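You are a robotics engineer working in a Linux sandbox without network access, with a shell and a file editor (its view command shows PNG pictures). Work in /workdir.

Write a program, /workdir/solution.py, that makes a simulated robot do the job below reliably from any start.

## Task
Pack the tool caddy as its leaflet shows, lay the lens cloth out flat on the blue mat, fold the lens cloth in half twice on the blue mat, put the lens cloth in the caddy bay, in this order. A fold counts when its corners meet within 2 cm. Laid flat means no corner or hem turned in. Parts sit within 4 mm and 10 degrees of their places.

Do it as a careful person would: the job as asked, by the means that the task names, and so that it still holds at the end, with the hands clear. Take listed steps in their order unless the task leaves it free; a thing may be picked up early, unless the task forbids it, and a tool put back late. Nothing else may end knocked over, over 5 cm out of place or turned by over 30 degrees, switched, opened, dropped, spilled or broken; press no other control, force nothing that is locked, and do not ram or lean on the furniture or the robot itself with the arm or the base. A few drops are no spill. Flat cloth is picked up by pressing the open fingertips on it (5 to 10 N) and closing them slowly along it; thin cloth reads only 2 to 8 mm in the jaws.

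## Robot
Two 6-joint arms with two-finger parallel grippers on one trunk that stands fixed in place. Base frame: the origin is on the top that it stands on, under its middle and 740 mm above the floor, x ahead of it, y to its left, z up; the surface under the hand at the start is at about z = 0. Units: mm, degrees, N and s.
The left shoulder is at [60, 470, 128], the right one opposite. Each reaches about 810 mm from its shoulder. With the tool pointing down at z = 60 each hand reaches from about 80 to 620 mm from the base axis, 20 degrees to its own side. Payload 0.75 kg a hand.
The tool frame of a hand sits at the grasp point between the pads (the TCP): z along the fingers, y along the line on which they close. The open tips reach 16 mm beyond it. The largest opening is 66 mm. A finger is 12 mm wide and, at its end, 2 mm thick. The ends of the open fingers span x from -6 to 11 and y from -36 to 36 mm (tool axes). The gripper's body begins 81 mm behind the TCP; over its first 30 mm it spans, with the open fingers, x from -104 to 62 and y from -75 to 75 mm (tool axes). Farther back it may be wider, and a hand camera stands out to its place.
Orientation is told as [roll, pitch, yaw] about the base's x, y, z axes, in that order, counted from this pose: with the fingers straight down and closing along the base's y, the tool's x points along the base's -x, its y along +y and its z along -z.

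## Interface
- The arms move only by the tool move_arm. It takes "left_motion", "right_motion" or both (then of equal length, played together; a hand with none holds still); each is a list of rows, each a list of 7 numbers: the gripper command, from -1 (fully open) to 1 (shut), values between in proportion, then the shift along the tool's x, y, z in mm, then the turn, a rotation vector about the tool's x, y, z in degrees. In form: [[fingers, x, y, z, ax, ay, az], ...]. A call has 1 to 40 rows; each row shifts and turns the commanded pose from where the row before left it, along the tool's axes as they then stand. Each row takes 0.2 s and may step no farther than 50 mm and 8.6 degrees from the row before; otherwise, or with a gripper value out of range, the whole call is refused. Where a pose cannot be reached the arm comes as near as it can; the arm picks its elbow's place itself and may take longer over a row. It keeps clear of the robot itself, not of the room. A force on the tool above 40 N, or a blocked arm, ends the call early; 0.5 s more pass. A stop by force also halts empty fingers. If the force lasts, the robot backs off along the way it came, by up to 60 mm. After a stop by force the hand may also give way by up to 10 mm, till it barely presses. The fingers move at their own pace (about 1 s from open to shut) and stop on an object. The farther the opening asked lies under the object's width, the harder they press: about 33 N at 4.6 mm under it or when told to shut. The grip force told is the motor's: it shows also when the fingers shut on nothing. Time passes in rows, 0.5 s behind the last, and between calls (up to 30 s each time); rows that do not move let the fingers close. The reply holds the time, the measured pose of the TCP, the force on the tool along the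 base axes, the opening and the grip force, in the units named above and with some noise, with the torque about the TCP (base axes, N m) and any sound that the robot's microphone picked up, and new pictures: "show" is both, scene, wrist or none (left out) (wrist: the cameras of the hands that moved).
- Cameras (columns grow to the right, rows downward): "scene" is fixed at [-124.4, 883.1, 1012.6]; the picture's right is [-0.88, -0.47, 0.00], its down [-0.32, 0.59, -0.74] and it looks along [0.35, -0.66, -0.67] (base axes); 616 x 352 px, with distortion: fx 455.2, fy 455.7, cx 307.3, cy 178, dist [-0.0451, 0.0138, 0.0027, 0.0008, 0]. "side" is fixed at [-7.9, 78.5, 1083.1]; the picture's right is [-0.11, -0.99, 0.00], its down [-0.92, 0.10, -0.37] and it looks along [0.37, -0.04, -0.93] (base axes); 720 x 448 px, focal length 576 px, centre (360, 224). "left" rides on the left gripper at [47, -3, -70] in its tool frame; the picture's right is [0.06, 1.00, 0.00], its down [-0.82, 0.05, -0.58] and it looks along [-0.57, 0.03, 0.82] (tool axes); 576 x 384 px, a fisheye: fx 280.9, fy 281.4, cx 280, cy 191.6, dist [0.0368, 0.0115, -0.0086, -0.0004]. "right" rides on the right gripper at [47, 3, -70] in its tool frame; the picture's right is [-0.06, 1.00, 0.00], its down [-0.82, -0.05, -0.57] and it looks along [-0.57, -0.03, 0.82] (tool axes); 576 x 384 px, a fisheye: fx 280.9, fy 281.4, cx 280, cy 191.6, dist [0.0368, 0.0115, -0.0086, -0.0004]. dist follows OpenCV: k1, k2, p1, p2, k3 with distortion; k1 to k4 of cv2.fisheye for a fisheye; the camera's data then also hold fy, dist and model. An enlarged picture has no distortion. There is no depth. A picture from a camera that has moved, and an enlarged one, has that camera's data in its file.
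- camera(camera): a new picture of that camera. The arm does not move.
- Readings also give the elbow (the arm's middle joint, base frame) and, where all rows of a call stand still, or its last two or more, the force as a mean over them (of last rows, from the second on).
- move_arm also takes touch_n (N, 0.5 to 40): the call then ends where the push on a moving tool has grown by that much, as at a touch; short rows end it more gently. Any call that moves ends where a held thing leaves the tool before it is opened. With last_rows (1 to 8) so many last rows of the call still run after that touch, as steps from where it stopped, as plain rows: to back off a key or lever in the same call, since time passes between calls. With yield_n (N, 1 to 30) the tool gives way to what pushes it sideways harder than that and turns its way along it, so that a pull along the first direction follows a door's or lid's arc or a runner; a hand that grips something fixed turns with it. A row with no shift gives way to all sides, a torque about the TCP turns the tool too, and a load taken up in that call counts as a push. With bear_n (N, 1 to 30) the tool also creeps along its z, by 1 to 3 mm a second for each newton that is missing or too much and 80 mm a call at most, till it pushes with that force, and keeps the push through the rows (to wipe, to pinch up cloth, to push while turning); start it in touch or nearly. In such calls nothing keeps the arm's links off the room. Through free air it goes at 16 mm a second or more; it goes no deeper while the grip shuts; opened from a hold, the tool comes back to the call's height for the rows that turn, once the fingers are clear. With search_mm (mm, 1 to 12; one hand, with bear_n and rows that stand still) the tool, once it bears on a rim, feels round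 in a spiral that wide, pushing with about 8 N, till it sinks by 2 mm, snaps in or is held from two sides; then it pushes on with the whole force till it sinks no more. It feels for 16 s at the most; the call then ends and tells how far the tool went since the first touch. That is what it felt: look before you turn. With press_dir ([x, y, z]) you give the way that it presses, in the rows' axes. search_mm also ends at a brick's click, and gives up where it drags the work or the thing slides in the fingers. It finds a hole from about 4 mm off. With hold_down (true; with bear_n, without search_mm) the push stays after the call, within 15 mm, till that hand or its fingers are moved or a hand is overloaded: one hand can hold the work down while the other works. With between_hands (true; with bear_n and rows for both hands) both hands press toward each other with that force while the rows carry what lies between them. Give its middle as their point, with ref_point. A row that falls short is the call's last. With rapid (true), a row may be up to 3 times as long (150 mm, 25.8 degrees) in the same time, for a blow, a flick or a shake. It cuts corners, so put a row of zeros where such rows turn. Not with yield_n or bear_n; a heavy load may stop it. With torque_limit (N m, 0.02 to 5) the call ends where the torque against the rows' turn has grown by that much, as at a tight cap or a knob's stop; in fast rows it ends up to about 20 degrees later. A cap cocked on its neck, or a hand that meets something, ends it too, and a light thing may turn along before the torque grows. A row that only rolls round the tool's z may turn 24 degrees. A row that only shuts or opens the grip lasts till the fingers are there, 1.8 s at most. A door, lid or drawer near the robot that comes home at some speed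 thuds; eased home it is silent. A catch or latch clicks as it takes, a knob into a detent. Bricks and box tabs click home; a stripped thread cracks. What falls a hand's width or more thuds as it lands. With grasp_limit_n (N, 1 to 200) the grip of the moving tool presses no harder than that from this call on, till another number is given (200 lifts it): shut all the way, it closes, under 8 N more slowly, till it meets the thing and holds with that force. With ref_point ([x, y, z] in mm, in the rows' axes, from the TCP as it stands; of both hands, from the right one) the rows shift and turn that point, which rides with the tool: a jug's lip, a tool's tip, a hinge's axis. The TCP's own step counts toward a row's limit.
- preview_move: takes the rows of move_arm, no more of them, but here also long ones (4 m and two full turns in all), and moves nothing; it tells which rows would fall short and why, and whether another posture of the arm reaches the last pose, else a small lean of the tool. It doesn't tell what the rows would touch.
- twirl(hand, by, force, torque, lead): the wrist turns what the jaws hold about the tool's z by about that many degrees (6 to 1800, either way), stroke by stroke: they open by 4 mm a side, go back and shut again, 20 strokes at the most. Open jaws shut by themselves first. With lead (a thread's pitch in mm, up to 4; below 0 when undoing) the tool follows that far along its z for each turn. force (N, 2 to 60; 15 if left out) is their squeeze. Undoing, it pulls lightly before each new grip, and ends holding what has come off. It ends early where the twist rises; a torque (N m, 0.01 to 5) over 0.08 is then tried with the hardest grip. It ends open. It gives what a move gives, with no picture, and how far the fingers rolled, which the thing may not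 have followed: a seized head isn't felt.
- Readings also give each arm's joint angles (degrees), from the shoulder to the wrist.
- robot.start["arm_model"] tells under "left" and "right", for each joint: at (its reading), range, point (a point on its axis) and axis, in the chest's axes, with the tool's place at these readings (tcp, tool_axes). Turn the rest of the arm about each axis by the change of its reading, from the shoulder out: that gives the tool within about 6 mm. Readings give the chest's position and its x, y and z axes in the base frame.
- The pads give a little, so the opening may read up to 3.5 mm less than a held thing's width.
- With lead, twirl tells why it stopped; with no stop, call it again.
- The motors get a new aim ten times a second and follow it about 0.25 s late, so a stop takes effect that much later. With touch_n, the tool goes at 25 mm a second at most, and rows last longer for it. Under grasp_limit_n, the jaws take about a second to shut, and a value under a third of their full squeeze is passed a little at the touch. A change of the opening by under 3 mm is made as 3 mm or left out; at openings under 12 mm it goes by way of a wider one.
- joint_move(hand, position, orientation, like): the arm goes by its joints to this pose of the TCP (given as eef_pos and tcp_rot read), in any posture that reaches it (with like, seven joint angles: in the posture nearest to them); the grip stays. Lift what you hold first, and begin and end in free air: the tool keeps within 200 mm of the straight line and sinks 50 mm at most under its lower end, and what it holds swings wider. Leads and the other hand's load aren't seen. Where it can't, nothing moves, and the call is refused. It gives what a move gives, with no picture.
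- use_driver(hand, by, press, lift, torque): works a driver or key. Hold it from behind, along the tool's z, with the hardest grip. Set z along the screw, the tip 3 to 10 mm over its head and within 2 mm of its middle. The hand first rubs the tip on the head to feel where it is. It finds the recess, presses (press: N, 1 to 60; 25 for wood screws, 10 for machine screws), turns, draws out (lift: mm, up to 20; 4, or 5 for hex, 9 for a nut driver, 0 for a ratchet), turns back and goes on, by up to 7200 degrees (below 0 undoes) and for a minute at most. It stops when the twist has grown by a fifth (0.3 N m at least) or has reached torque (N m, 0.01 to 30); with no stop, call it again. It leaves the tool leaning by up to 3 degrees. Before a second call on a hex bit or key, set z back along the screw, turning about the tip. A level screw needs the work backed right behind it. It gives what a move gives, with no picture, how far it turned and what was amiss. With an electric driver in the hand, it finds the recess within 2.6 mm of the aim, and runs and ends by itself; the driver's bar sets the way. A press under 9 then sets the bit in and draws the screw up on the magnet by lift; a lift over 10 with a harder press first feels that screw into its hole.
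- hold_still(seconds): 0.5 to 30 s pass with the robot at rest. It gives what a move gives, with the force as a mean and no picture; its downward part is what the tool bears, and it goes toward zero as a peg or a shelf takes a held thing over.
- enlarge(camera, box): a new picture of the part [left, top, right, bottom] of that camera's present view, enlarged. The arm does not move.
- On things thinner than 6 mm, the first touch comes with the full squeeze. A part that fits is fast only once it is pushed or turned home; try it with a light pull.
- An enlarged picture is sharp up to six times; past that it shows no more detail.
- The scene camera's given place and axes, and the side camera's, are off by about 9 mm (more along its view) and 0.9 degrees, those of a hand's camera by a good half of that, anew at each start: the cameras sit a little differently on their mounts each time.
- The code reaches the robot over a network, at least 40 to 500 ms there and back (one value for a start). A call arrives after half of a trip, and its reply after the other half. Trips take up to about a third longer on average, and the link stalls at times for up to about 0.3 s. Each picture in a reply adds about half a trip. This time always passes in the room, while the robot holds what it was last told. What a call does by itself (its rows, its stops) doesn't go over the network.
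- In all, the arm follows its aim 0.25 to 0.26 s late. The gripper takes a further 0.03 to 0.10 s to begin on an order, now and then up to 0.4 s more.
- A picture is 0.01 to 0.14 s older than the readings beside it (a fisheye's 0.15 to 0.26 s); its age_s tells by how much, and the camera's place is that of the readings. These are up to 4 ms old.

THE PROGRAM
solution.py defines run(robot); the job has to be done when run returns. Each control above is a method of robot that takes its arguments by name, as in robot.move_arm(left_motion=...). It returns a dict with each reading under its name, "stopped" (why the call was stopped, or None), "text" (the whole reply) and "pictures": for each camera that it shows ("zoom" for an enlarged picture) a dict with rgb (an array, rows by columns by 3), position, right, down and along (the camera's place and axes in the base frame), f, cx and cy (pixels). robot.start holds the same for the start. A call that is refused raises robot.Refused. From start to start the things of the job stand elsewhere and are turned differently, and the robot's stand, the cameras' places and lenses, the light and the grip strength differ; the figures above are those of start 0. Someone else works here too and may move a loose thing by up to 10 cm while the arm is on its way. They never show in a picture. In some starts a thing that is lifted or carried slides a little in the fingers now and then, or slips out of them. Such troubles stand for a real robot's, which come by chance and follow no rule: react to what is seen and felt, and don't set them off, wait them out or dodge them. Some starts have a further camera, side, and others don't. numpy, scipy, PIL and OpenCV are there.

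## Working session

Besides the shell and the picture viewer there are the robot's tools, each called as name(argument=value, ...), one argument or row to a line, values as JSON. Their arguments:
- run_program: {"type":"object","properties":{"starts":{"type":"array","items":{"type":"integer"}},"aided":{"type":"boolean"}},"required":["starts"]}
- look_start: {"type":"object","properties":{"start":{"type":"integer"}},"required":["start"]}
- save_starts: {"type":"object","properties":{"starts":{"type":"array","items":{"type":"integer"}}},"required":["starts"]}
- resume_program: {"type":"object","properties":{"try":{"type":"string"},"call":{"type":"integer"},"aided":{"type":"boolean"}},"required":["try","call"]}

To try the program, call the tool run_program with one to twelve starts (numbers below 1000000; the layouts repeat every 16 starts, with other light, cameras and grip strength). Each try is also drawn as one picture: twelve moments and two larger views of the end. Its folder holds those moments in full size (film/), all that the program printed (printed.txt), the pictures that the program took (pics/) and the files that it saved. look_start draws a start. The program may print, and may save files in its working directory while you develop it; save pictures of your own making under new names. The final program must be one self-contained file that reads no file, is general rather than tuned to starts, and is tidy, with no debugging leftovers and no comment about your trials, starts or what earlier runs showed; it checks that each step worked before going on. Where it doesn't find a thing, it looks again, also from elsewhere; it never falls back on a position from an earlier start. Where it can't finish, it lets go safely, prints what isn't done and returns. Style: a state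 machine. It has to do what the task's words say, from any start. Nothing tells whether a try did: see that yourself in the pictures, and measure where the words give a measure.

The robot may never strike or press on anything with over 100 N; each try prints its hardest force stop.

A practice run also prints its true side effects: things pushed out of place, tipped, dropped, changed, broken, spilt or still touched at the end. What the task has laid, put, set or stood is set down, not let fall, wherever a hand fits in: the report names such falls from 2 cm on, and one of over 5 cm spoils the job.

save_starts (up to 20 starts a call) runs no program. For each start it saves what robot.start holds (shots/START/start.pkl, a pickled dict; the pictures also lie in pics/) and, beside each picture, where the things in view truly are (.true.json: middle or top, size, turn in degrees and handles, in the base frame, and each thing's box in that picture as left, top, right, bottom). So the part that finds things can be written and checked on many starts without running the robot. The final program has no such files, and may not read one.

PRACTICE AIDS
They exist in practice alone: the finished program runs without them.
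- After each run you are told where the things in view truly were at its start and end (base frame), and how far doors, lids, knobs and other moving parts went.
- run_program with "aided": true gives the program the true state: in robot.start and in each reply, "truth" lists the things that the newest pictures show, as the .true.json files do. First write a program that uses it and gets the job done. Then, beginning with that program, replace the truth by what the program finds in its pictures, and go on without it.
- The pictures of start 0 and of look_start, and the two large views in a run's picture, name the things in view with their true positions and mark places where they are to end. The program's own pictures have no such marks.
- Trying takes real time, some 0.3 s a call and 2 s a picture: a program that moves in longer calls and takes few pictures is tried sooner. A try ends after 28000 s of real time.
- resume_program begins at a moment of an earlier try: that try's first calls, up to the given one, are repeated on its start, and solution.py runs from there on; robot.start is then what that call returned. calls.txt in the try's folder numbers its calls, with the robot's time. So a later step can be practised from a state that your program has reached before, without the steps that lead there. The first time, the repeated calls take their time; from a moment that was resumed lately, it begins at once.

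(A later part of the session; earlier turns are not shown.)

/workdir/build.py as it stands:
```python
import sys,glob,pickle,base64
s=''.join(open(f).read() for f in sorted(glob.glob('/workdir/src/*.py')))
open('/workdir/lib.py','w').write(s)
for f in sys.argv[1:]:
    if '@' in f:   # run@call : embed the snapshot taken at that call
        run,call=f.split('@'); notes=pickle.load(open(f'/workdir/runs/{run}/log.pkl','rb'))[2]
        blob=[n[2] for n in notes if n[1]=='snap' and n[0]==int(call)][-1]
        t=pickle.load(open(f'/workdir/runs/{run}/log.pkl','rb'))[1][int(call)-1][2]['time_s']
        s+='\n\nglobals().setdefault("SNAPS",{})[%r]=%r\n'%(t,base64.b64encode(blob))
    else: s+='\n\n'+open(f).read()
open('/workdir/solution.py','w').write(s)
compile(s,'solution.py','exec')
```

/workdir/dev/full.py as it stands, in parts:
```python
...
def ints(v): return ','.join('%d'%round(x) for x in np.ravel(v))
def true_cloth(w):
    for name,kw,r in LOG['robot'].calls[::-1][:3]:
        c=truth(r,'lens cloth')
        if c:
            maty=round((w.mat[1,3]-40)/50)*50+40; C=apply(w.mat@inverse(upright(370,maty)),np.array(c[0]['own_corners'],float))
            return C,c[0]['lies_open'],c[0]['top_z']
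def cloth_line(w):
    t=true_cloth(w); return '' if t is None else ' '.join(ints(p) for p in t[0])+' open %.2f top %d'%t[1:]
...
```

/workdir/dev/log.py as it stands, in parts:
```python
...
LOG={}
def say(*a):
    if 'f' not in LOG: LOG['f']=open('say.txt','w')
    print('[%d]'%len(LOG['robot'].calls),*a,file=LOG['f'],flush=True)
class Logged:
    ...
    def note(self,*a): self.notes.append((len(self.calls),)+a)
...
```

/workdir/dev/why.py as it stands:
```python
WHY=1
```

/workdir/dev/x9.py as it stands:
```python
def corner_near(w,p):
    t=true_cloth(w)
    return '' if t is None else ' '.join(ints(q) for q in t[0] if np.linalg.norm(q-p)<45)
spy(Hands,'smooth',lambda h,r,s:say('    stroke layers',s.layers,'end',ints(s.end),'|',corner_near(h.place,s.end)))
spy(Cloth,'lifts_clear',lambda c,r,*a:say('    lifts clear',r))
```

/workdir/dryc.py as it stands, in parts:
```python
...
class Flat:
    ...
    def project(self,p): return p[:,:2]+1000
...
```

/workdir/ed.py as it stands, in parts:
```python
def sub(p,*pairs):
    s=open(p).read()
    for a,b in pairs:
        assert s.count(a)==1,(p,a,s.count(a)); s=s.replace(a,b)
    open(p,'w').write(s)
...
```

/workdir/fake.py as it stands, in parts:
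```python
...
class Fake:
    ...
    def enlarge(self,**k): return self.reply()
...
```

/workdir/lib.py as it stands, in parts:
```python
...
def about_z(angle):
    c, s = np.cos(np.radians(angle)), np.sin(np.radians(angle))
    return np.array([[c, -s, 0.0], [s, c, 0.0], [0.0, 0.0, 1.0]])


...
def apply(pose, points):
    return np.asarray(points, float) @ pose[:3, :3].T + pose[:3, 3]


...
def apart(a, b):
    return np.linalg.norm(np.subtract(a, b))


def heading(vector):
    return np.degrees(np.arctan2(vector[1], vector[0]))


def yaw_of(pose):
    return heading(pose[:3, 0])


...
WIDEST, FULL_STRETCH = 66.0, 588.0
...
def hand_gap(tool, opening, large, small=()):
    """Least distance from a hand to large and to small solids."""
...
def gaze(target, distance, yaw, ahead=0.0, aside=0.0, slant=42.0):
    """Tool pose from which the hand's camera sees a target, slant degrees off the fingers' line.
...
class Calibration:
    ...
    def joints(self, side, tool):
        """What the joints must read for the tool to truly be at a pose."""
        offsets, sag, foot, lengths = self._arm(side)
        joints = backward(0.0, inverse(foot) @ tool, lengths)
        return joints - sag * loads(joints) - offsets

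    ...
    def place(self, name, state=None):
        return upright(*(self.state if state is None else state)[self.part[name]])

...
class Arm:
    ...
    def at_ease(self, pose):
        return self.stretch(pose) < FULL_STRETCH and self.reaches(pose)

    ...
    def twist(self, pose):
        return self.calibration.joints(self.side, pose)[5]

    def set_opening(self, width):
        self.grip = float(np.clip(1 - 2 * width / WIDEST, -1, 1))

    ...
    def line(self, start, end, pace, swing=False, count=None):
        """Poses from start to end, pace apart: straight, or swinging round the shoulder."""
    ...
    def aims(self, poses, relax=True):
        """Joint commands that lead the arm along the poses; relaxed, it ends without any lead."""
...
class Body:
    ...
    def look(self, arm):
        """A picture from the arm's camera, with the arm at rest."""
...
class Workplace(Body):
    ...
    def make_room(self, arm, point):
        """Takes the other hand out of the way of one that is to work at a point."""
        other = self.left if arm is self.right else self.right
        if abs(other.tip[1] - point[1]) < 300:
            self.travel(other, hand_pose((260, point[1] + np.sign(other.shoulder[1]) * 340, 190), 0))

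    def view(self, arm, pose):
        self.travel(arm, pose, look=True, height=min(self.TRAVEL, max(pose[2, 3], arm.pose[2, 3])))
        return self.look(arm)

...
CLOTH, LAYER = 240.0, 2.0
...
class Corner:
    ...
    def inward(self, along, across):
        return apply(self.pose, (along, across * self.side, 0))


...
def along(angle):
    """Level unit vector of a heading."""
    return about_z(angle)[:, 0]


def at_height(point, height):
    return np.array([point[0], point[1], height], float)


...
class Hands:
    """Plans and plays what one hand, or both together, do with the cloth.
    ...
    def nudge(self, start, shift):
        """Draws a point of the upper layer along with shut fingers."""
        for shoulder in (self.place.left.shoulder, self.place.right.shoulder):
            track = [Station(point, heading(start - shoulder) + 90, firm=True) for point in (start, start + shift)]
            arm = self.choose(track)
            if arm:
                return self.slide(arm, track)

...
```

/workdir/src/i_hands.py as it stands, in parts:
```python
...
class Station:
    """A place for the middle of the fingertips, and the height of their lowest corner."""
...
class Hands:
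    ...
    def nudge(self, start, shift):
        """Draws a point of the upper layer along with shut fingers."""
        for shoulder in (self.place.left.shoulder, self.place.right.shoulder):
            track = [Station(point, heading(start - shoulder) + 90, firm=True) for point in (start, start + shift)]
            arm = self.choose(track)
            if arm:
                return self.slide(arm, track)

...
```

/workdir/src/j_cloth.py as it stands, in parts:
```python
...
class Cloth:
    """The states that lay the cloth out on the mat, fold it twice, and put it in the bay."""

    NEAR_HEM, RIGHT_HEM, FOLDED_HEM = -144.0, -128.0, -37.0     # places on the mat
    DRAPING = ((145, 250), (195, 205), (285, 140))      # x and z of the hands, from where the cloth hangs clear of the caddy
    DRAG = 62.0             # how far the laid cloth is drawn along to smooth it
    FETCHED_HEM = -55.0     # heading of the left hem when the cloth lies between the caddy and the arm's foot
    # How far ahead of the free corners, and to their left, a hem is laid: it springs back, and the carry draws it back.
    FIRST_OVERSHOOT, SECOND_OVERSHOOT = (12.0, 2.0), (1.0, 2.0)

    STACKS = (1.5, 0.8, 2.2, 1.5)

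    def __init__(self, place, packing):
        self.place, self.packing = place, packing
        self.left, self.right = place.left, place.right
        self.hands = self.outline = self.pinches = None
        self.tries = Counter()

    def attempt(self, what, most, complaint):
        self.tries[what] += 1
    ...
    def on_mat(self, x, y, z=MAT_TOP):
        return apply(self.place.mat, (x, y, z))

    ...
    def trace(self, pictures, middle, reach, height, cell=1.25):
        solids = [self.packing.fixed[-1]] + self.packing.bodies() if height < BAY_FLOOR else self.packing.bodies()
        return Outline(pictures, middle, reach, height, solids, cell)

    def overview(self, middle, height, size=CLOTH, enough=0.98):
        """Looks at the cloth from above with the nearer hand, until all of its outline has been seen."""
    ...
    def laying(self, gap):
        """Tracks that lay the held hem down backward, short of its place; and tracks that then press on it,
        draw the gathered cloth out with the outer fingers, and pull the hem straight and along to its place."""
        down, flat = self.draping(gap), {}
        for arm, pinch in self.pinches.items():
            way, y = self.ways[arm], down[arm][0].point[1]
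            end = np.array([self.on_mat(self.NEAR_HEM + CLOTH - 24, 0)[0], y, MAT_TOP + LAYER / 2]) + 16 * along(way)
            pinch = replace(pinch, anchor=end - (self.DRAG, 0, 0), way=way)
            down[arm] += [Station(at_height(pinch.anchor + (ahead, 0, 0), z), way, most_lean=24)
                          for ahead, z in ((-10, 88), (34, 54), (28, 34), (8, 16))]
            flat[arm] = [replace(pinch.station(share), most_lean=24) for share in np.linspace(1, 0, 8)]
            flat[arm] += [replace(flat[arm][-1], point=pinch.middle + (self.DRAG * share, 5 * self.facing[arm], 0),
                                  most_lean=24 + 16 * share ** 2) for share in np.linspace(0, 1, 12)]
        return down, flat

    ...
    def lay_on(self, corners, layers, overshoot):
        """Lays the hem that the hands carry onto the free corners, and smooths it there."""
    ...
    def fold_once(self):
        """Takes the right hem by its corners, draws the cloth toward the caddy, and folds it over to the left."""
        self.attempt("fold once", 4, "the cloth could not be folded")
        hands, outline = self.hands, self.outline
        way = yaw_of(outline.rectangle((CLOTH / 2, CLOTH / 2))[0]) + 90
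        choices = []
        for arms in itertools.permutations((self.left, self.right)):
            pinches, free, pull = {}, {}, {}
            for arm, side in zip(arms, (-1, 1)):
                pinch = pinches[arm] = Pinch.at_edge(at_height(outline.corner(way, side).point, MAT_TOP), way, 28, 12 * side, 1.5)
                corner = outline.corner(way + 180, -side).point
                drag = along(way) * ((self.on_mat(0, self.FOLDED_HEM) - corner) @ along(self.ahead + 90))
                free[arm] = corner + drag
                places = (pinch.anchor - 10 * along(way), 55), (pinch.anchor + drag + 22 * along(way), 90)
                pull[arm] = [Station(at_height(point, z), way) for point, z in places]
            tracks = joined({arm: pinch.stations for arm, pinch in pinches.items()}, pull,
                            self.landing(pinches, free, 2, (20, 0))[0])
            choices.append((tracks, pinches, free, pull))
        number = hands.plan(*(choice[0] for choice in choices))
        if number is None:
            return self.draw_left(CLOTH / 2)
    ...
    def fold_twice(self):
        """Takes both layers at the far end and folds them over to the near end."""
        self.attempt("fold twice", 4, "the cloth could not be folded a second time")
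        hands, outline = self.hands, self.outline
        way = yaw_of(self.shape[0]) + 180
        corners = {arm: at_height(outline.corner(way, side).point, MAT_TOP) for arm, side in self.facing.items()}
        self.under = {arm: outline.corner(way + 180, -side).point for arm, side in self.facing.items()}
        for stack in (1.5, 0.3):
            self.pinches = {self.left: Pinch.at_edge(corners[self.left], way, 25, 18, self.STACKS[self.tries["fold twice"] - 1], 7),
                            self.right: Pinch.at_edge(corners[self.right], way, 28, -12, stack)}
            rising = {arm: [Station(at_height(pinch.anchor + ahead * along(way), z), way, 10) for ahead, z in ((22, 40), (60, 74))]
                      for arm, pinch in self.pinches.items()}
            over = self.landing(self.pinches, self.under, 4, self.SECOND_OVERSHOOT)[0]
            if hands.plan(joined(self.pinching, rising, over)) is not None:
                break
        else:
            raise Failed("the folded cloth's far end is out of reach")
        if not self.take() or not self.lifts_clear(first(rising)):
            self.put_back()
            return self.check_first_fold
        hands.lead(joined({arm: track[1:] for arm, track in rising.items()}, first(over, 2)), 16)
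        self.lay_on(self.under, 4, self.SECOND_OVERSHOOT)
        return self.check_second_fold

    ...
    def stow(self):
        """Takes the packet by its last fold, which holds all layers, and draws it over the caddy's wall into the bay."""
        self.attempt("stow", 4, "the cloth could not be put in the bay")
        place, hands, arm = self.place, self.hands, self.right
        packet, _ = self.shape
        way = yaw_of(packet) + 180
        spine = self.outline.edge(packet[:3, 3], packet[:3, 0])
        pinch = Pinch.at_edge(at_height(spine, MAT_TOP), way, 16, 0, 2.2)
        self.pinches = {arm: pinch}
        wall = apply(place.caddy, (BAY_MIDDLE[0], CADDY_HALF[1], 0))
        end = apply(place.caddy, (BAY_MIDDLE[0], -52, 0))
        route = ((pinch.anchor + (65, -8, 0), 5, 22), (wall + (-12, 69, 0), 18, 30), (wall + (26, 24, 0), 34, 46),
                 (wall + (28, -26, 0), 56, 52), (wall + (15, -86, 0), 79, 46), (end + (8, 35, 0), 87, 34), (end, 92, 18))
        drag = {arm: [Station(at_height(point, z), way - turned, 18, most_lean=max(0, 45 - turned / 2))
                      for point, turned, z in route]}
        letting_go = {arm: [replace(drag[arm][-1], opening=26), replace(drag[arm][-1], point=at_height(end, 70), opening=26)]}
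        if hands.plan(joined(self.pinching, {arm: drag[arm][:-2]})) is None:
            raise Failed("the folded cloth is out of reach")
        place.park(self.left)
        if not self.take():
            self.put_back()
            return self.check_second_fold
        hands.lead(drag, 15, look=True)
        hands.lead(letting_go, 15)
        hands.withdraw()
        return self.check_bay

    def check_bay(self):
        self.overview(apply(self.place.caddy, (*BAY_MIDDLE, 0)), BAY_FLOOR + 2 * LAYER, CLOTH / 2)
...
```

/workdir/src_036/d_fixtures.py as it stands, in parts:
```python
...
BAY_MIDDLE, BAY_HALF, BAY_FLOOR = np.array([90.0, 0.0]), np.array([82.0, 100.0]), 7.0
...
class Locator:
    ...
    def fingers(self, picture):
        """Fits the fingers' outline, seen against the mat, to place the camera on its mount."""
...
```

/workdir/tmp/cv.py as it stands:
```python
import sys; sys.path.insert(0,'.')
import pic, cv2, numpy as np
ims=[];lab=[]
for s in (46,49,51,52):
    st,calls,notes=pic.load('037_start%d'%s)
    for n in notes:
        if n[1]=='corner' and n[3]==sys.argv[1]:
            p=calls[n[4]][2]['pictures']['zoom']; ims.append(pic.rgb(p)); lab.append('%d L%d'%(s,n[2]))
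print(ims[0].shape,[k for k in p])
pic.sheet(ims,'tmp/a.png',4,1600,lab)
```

View /workdir/tmp/a.png

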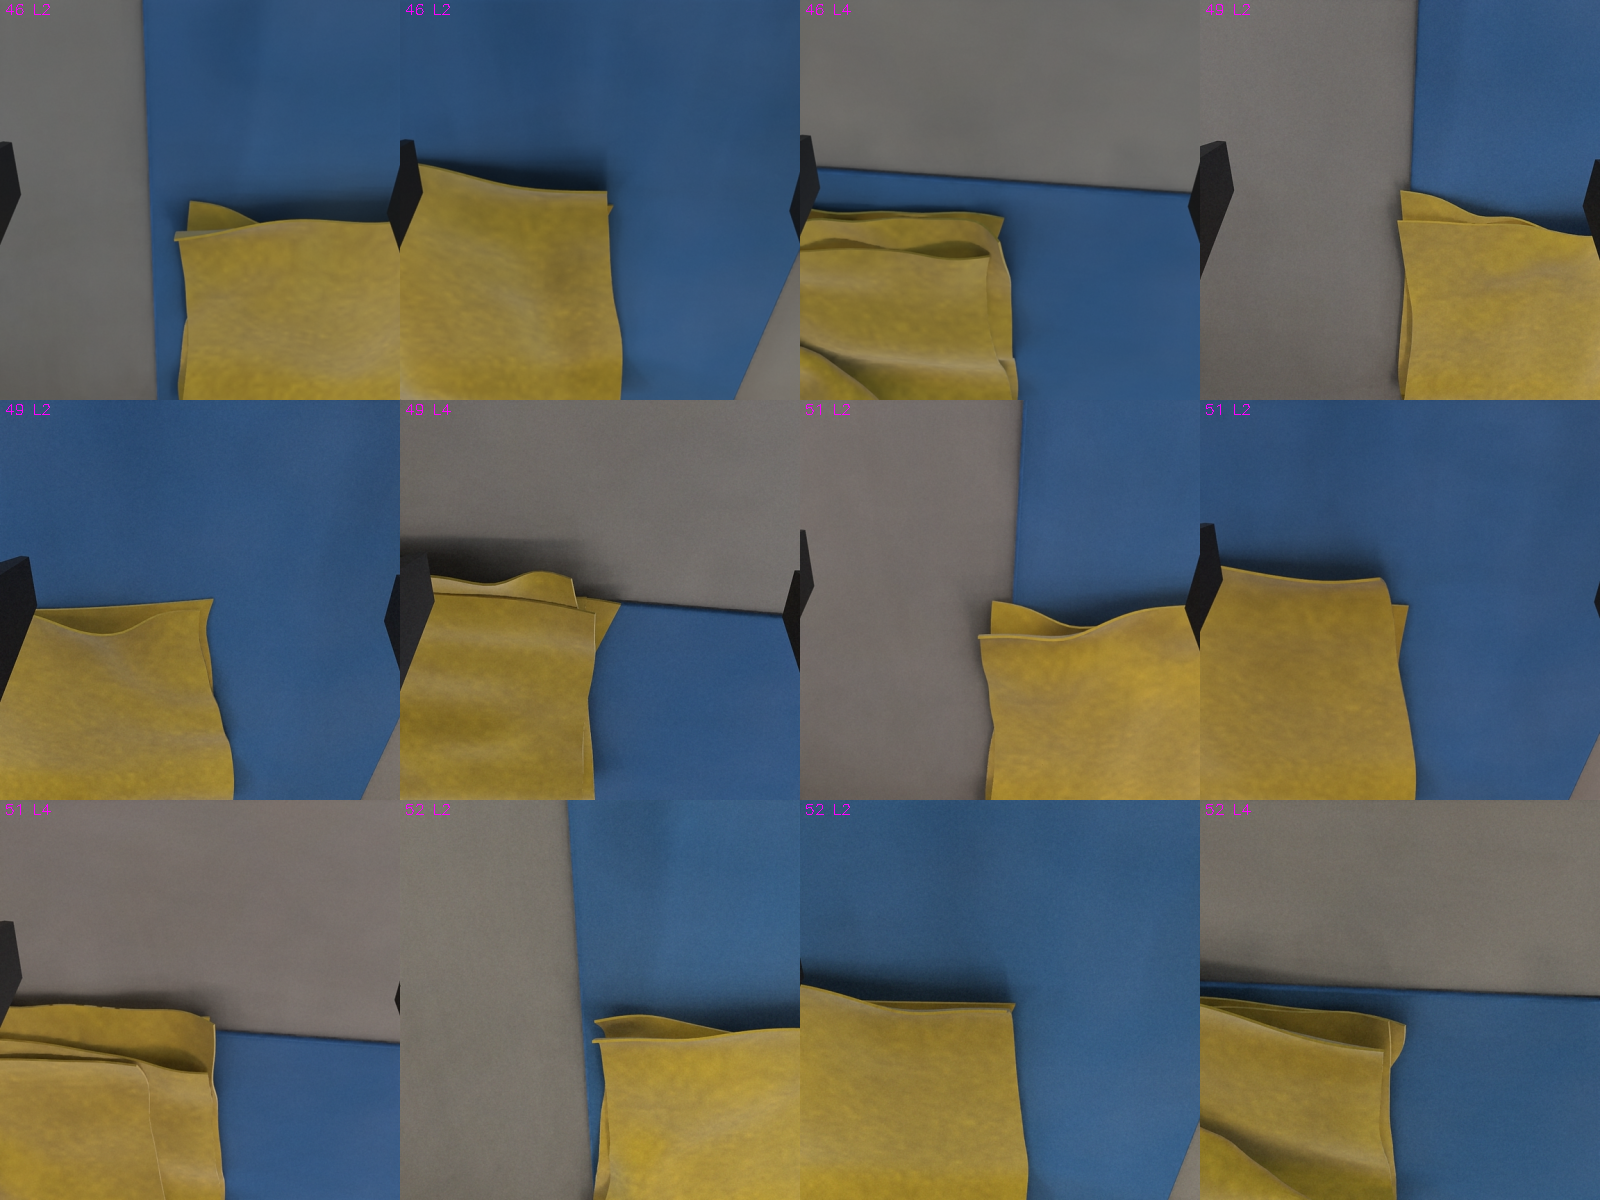

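```bash
cd /workdir; python3 - <<'E'
from ed import *
sub('src/j_cloth.py',
('(12.0, 2.0), (1.0, 2.0)','(4.0, 1.0), (6.0, -3.0)'),
('''        choices = []
        for arms in''','''        choices = []
        near_end = (self.on_mat(self.NEAR_HEM, 0) - outline.corner(way, -1).point) @ along(self.ahead)
        for arms in'''),
('''                drag = along(way) * ((self.on_mat(0, self.FOLDED_HEM) - corner) @ along(self.ahead + 90))
''','''                drag = about_z(self.ahead) @ (near_end, (self.on_mat(0, self.FOLDED_HEM) - corner) @ along(self.ahead + 90), 0)
'''),
('''        for arm, pinch in self.pinches.items():
            close = self.trace([self.place.look(arm)], self.under[arm], 100, outline.height)
            seen = close.corner(way + 180, -np.sign(pinch.aside), self.under[arm])
            if seen is not None and seen.missing < 8 and np.linalg.norm(seen.point - self.under[arm]) < 40:
                self.under[arm] = seen.point
        self.lay_on(self.under, 2, self.FIRST_OVERSHOOT)
''','''        aims, self.lower = {}, {}
        for arm, pinch in self.pinches.items():
            side, expected = np.sign(pinch.aside), self.under[arm]
            seen = self.trace([self.place.look(arm)], expected, 100, outline.height).corner(way + 180, -side, expected)
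            found = seen is not None and seen.missing < 8 and apart(seen.point, expected) < 45
            self.lower[side] = seen.point if found else expected + 12 * along(way)
            # The less the cloth has followed, the less of it is held in the fingers.
            aims[arm] = self.lower[side] + (0.6 * (self.lower[side] - expected) @ along(way) - 3.5 * side) * along(way)
        self.lay_on(aims, 2, self.FIRST_OVERSHOOT)
'''),
('''        self.lay_on(self.under, 4, self.SECOND_OVERSHOOT)
''','''        left = along(way - 90)
        near, far = (max(0.0, (point - self.lower[side]) @ left) for point, side in ((self.under[self.left], -1), (corners[self.left], 1)))
        spare = (apart(*self.under.values()) - apart(*(pinch.anchor for pinch in self.pinches.values())) - 30) / 2
        self.lay_on({arm: point + ((far - near) / 2 + spare) * left for arm, point in self.under.items()}, 4, self.SECOND_OVERSHOOT)
'''),
("way, 16, 0, 2.2)","way, 16, 0, self.STOW_STACK)"),
("    STACKS = (1.5, 0.8, 2.2, 1.5)\n","    STACKS, STOW_STACK = (1.5, 0.8, 2.2, 1.5), 4.0\n"),
('''        return self.check_bay

    def check_bay(self):''','''        return self.square_up

    def square_up(self):
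        """Slides the packet's open sides against the walls of the bay, which brings its layers in line."""
        caddy = self.place.caddy
        outline = self.overview(apply(caddy, (*BAY_MIDDLE, 0)), BAY_FLOOR + 3 * LAYER, CLOTH / 2)
        corner = outline.corner(yaw_of(caddy) + 180, 1)
        start = at_height(corner.inward(30, 32), BAY_FLOOR + LAYER)
        self.hands.nudge(start, apply(caddy, (BAY_MIDDLE[0] + BAY_HALF[0] - 19, BAY_HALF[1] - 17, start[2])) - start)
        return self.check_bay

    def check_bay(self):'''))
E
grep -n "BAY_\|ROUND_BAY\|CADDY_HALF =" src/d_fixtures.py | head; sed -n '/^def gaze/,/^$/p' src/*.py; grep -n "def view" -A12 src/f_workplace.py; cat dryc.py | head -60
```

```text
7:CADDY_HALF = np.array([178.0, 106.0])
8:BAY_MIDDLE, BAY_HALF, BAY_FLOOR = np.array([90.0, 0.0]), np.array([82.0, 100.0]), 7.0
96:             (level(grid(span(60, 30), span(80, 40)) + BAY_MIDDLE, BAY_FLOOR), orange, 1.0),
def gaze(target, distance, yaw, ahead=0.0, aside=0.0, slant=42.0):
    """Tool pose from which the hand's camera sees a target, slant degrees off the fingers' line.

60:    def view(self, arm, pose):
61-        self.travel(arm, pose, look=True, height=min(self.TRAVEL, max(pose[2, 3], arm.pose[2, 3])))
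62-        return self.look(arm)
63-
64:    def views(self, arm, poses):
65-        """Pictures from those of the poses that the arm reaches."""
66-        return (self.view(arm, pose) for pose in poses if arm.reaches(pose))
67-
68-    def calibrate_right(self):
69-        arm = self.right
70-        sweep = [gaze((330, y, 20), 400, yaw, -15) for y, yaw in ((-140, 50), (-20, 70), (-330, 15), (-140, 100))]
71-        if not any(self.locator.find_caddy(picture) for picture in self.views(arm, sweep)):
72-            raise Failed("the caddy was not found")
73-        pockets = apply(self.caddy, (-85, 0, 20))
74-        fits = [self.locator.caddy(picture)
75-                for picture in self.views(arm, [gaze(pockets, *view) for view in self.CADDY_VIEWS])]
76-        sweep = [gaze((370, y, 0), 420, yaw, -5) for y, yaw in ((140, 70), (200, 90), (40, 50))]
"""dry run of the cloth states with a scripted outline"""
from fake import *
import fake,os,time
def room(w):
    w.backdrop=[s.placed(w.caddy) for s in (S.LEAFLET,S.WALL)]; w.right_edge=w.caddy[1,3]-470; return w
S.begin=lambda robot:room(fake.begin(robot)); S.Logged.save=lambda s:0; S.FROM=os.environ.get('FROM','find'); S.Locator.mat=lambda *a:None
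class Flat:
    def __init__(self,poly):
        self.camera=frame((300,0,1e5)); im=np.zeros((2000,2000),np.float32); cv2.fillPoly(im,[np.round(np.array(poly)[:,:2]+1000).astype(np.int32)],1); self.colours={'yellow':im}
    def shows(self,p): return np.ones(len(p),bool)
    def project(self,p): return p[:,:2]+1000
def box(x0,x1,y0,y1): return [(x0,y0),(x1,y0),(x1,y1),(x0,y1)]
def trace(c,pictures,middle,reach,height,cell=1.25):
    import inspect
    names=[f.function for f in inspect.stack()]; m=c.place.mat[1,3]; x=370+c.NEAR_HEM
    C=[t for t in c.place.robot.start['truth'] if t['name']=='lens cloth'][0]['own_corners']
    if 'find' in names or 'fetch' in names and 'take' not in names and c.right.tip[1]<-300 and not getattr(c,'slid',0): poly=C
    elif 'fetch' in names or ('lift' in names or 'look_again' in names) and c.tries['lift']<4: c.slid=1; x0={90:105,140:145,190:160}[round(m)]; poly=apply(upright(x0,-152,-48),level([(0,0),(240,0),(240,-150),(0,-200)],0))
    elif 'inspect' in names or 'turn_over' in names or 'fold_once' in names and 'take' in names or 'smooth' in names: poly=box(x,x+240,m+c.RIGHT_HEM,m+c.RIGHT_HEM+240)
    elif 'fold_once' in names: poly=box(x,x+240,m-200,m+c.FOLDED_HEM)
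    elif 'check_first_fold' in names or 'fold_twice' in names: poly=box(x,x+242,m+c.FOLDED_HEM-119,m+c.FOLDED_HEM)
    elif 'check_bay' in names: poly=box(420,540,m-340,m-220)
    else: poly=box(x,x+120,m+c.FOLDED_HEM-119,m+c.FOLDED_HEM)
    if 'fetch' in names: c.slid=1
    return S.Outline([Flat(poly)],middle,reach,height,(),cell)
S.Cloth.trace=trace
fetch=S.Cloth.fetch
def fetch2(c): c.slid=1; return fetch(c)
fetch2.__name__='fetch'; S.Cloth.fetch=fetch2
for s in map(int,sys.argv[1:]):
    print('=====',s); S.LOG['f']=open(f'tmp/dry{s}.txt','w'); S.run(Fake(s))
```

```bash
cd /workdir; python3 tmp/cv.py top; sed -n '/^class Picture/,/^def /p' src/b_vision.py | head -90
```

```text
(576, 576, 3) ['position', 'right', 'down', 'along', 'f', 'cx', 'cy', 'age_s', 'rgb', 'file']
class Picture:
    """A hand camera's picture with the hand's state when it was taken."""

    def __init__(self, data, side, joints, opening, tool, camera):
        self.side, self.joints, self.opening = side, joints, opening
        self.tool, self.camera = tool, camera
        self.focal = np.array([data["f"], data.get("fy", data["f"])])
        self.centre = np.array([data["cx"], data["cy"]])
        self.bend = np.r_[np.asarray(data["dist"], float)[3::-1], 1.0]
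        self.size = np.array(data["rgb"].shape[1::-1])
        self.rgb = self._balanced(cv2.GaussianBlur(data["rgb"].astype(np.float32), (0, 0), 0.7))
        self.contrast = 16 * np.sqrt(self.rgb)
        self.hue, self.saturation, self.value = cv2.split(cv2.cvtColor(self.rgb, cv2.COLOR_RGB2HSV))

    @staticmethod
    def _balanced(rgb):
        """Takes out the colour cast, so that the grey top comes out grey."""
        pixels = rgb[::4, ::4].reshape(-1, 3) + 1
        pixels = pixels[(pixels.min(1) > 45) & (pixels.max(1) < 240)]
        gain = np.ones(3, np.float32)
        for limit in (0.3, 0.15):
            shown = pixels * gain
            grey = pixels[shown.min(1) > (1 - limit) * shown.max(1)]
            if len(grey) > 200:
                gain = 1 / np.median(grey / grey.mean(1, keepdims=True), axis=0)
        return rgb * gain

    @cached_property
    def colours(self):
        """How surely each pixel has each colour, from 0 to 1."""
        vivid = ramp(self.saturation, 0.18, 0.32) * ramp(self.value, 18, 34)
        maps = {name: vivid * ramp((high - low) / 2 - np.abs(wrap(self.hue - (low + high) / 2)), -2, 2)
                for name, (low, high) in HUES.items()}
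        maps["plain"] = 1 - ramp(self.saturation, 0.28, 0.42) * ramp(self.value, 18, 34)
        shade = self.value / self._ground(1 - vivid)
        maps["dark"] = ramp(shade, 0.76, 0.58) * maps["plain"]
        maps["light"] = ramp(shade, 1.05, 1.3) * maps["plain"]
        return maps

    def _ground(self, grey):
        """Brightness that the bare top has about each pixel."""
        value, grey = self.value[::4, ::4], grey[::4, ::4]
        ground = np.quantile(value[grey >= np.median(grey)], 0.65)
        for _ in range(4):
            weight = 1e-3 + grey * (value > 0.72 * ground) * (value < 1.3 * ground)
            ground = blurred(weight * value, 8) / blurred(weight, 8)
        return cv2.resize(ground + 1, self.value.shape[::-1])

    def pixels(self, local):
        """Pixels of points given in the camera's axes."""
        radius = np.hypot(local[..., 0], local[..., 1]) + 1e-9
        angle = np.minimum(np.arctan2(radius, local[..., 2]), 1.5)
        stretch = angle * np.polyval(self.bend, angle ** 2) / radius
        return local[..., :2] * stretch[..., None] * self.focal + self.centre

    def project(self, points):
        return self.pixels(apply(inverse(self.camera), points))

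    def on_plane(self, pixels, height):
        """Places at the given height that the pixels show."""
        offset = (np.asarray(pixels, float) - self.centre) / self.focal
        radius = np.linalg.norm(offset, axis=-1, keepdims=True) + 1e-9
        angle = radius.copy()
        for _ in range(4):
            angle = radius / np.polyval(self.bend, angle ** 2)
        rays = np.concatenate([offset / radius * np.sin(angle), np.cos(angle)], -1)
        rays = rays @ self.camera[:3, :3].T
        eye = self.camera[:3, 3]
        return eye + rays * (height - eye[2]) / np.minimum(rays[..., 2:], -0.05)

    def within(self, pixels, border=4):
        inside = (pixels > border).all(-1) & (pixels < self.size - 1 - border).all(-1)
        return inside & (np.linalg.norm((pixels - self.centre) / self.focal, axis=-1) < 1.08)

    def shows(self, points, margin=2.5):
        """Whether points are in the picture and not behind the hand's own fingers."""
        points = np.asarray(points, float)
        seen = self.within(self.project(points))
        to_tool = inverse(self.tool)
        eye, local = apply(to_tool, self.camera[:3, 3]), apply(to_tool, points[seen])
        free = np.ones(len(local), bool)
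        for sign in (-1, 1):
            flip, shift = np.array([1, sign, 1]), np.array([0, self.opening / 2, 0])
            for solid in FINGER:
                free &= ~solid.hides(eye * flip - shift, local * flip - shift, margin)
        seen[seen] = free
        return seen

    def find_edges(self, pixels, normals, reach):
        """Distance along each normal to the likeliest edge within reach, and its strength."""
```

View /workdir/tmp/a.png

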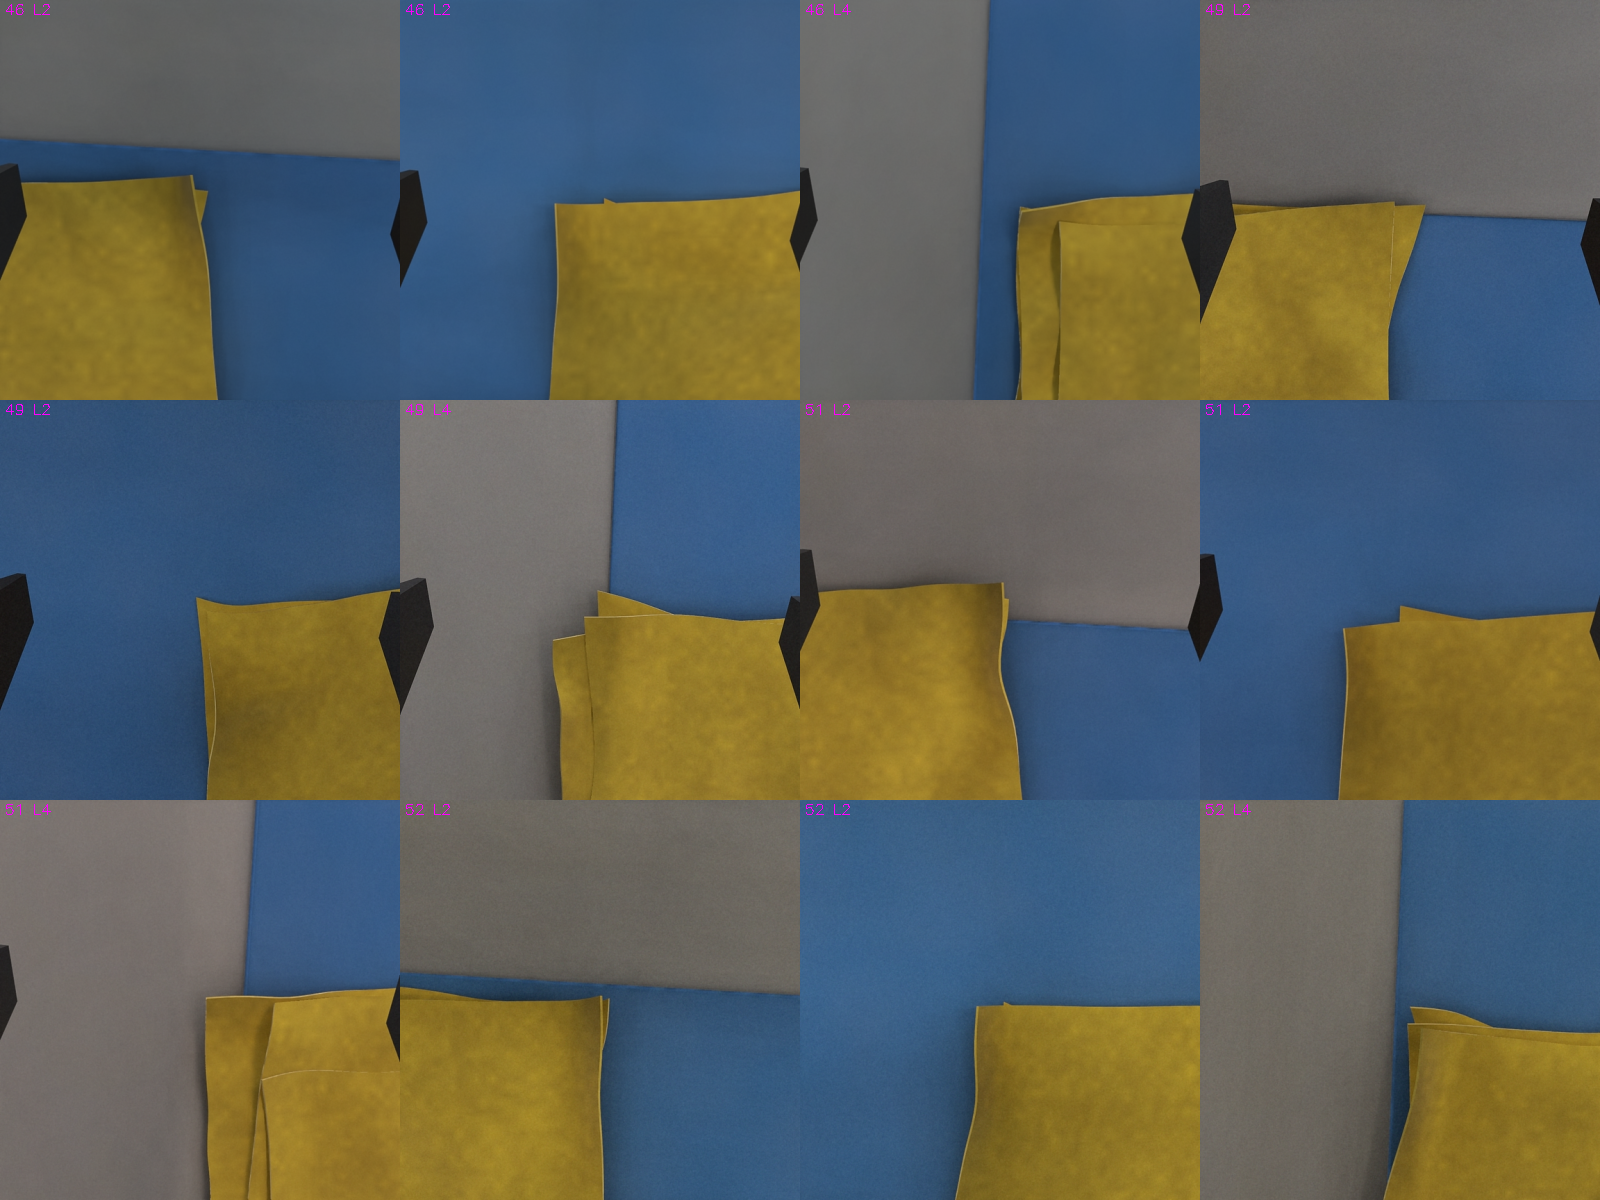

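```bash
cd /workdir; cat >> dev/x9.py <<'E'
def close_view(c,arm,p,tag):
    w=c.place; w.make_room(arm,p); arm.set_opening(WIDEST)
    poses=sorted([gaze(p,170,c.ahead+y,a,slant=28) for a in (-28,-16) for y in (0,90,-90,180)],key=lambda P:abs(arm.twist(P)-arm.joints[5]))
    pose=next((P for P in poses if arm.at_ease(P) and abs(arm.twist(P))<165 and hand_gap(P,WIDEST,w.furniture)>20),None)
    if pose is None: return say('    no close view')
    pic=w.view(arm,pose); n=len(w.robot.calls); u,v=pic.project(p[None])[0]
    w.robot.enlarge(camera=arm.side,box=[int(u-80),int(v-80),int(u+80),int(v+80)])
    w.robot.note('corner',tag,arm.side,n,p,pic.camera,true_cloth(w),yaw_of(w.mat))
def after(name,f):
    g=getattr(Cloth,name)
    def h(c):
        r=g(c); f(c); return r
    h.__name__=name; setattr(Cloth,name,h)
def views1(c):
    if not c.tries['fold twice']:
        for side in (-1,1): close_view(c,c.left,c.outline.corner(c.ahead-90,-side).inward(10,10),'one%d'%side)
def views2(c): close_view(c,c.left,c.outline.corner(c.ahead,-1).inward(12,12),'two')
def views3(c): close_view(c,c.right,c.outline.corner(c.ahead+180,1).inward(12,12),'bay')
after('check_first_fold',views1); after('check_second_fold',views2); after('check_bay',views3)
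def nudge2(h,start,shift,f=Hands.nudge):
    if start[2]>BAY_FLOOR: views3(LOG['c'])
    f(h,start,shift); say('    nudge',ints(start),ints(shift),'tip',*[ints(a.tip) for a in h.holds],'|',cloth_line(h.place))
Hands.nudge=nudge2
def setup(robot,f=setup):
    w,p,c=f(robot); LOG['c']=c; c.STOW_STACK=(2.5,4.0,5.5)[int(abs(robot.start['left_eef_pos'][0]))%3]; say('stow stack',c.STOW_STACK); return w,p,c
E
sed -i "s/elif 'check_bay' in names/elif 'check_bay' in names or 'square_up' in names/" dryc.py; grep -n "enlarge" fake.py | head -3; python3 build.py dev/log.py dev/why.py dev/full.py dev/x9.py; timeout 550 python3 dryc.py 0 1 7 2>&1 | tail; grep -h "FAIL\|Error\|nudge\|no close\|plan N" tmp/dry[017].txt | cut -c1-160
```

```text
28:    def enlarge(self,**k): return self.reply()
===== 0
FAILED the cloth could not be folded a second time
{'fold twice': 5} 337
===== 1
{} 372
===== 7
FAILED the cloth could not be folded a second time
{'fold twice': 5} 355
[43]   plan None False
[115] FAILED the cloth could not be folded a second time
[110]   plan None False
[110]   plan None False
[115]     nudge 510,-162,9 36,55,0 tip 545,-107,55 | 179,-535,1 191,-646,1 429,-610,1 415,-529,1 open 0.42 top 31
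[53]   plan None False
[118] FAILED the cloth could not be folded a second time
```

```bash
cd /workdir; sed -i "s/^S.Cloth.trace=trace/S.Cloth.trace=trace; S.cloth_at=lambda p,s:np.zeros(len(s),bool)/" dryc.py; timeout 550 python3 dryc.py 0 1 7 2>&1 | tail; for s in 0 1 7; do grep -A30 ">> fold_twice" tmp/dry$s.txt | grep "plan" | head -1;  sed -n '/>> square_up/,$p' tmp/dry$s.txt | grep "FAIL\|Error\|nudge\|no close\|plan\|why" | cut -c1-120; done
```

```text
===== 0
{} 361
===== 1
{} 372
===== 7
{} 373
[64]   plan 0 [('l', -1, 0), ('r', -1, 32)]
[110]   plan None False
[110]   why right 1 reach reach
[110]   why right -1 reach reach
[110]   why pts 510,-62,9 545,-7,9
[110]   plan None False
[110]   why left 1 reach reach
[110]   why left -1 36..40 room
[110]   why pts 510,-62,9 545,-7,9
[110]   plan 0 [('r', -1, 40)]
[115]     nudge 510,-62,9 36,55,0 tip 545,-7,57 | 203,-391,1 212,-504,1 451,-471,1 439,-394,1 open 0.42 top 40
[64]   plan 0 [('l', -1, -16), ('r', 1, -12)]
[110]   plan None False
[110]   why right 1 -40..40 reach
[110]   why right -1 -28..40 reach
[110]   why pts 510,-162,9 545,-107,9
[110]   plan None False
[110]   why left 1 reach reach
[110]   why left -1 reach reach
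[110]   why pts 510,-162,9 545,-107,9
[110]   plan 0 [('r', -1, 12)]
[115]     nudge 510,-162,9 36,55,0 tip 545,-107,55 | 179,-535,1 191,-646,1 429,-610,1 415,-529,1 open 0.42 top 31
[67]   plan 0 [('l', -1, -4), ('r', 1, -20)]
[112]   plan None False
[112]   why right 1 -20..32 reach
[112]   why right -1 -24..24 reach
[112]   why pts 510,-112,9 545,-57,9
[112]   plan None False
[112]   why left 1 reach reach
[112]   why left -1 reach room
[112]   why pts 510,-112,9 545,-57,9
[112]   plan 0 [('r', -1, 20)]
[117]     nudge 510,-112,9 36,55,0 tip 545,-57,56 | 261,-452,1 260,-566,1 501,-552,1 495,-473,1 open 0.42 top 41
```

```bash
cd /workdir; python3 - <<'E'
from ed import *
sub('src/i_hands.py',('''        for shoulder in (self.place.left.shoulder, self.place.right.shoulder):
            track = [Station(point, heading(start - shoulder) + 90, firm=True) for point in (start, start + shift)]
''','''        for firm, shoulder in itertools.product((True, False), (self.place.left.shoulder, self.place.right.shoulder)):
            track = [Station(point, heading(start - shoulder) + 90, firm=firm) for point in (start, start + shift)]
'''))
E
python3 build.py dev/log.py dev/why.py dev/full.py dev/x9.py
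```

```text
(no output)
```

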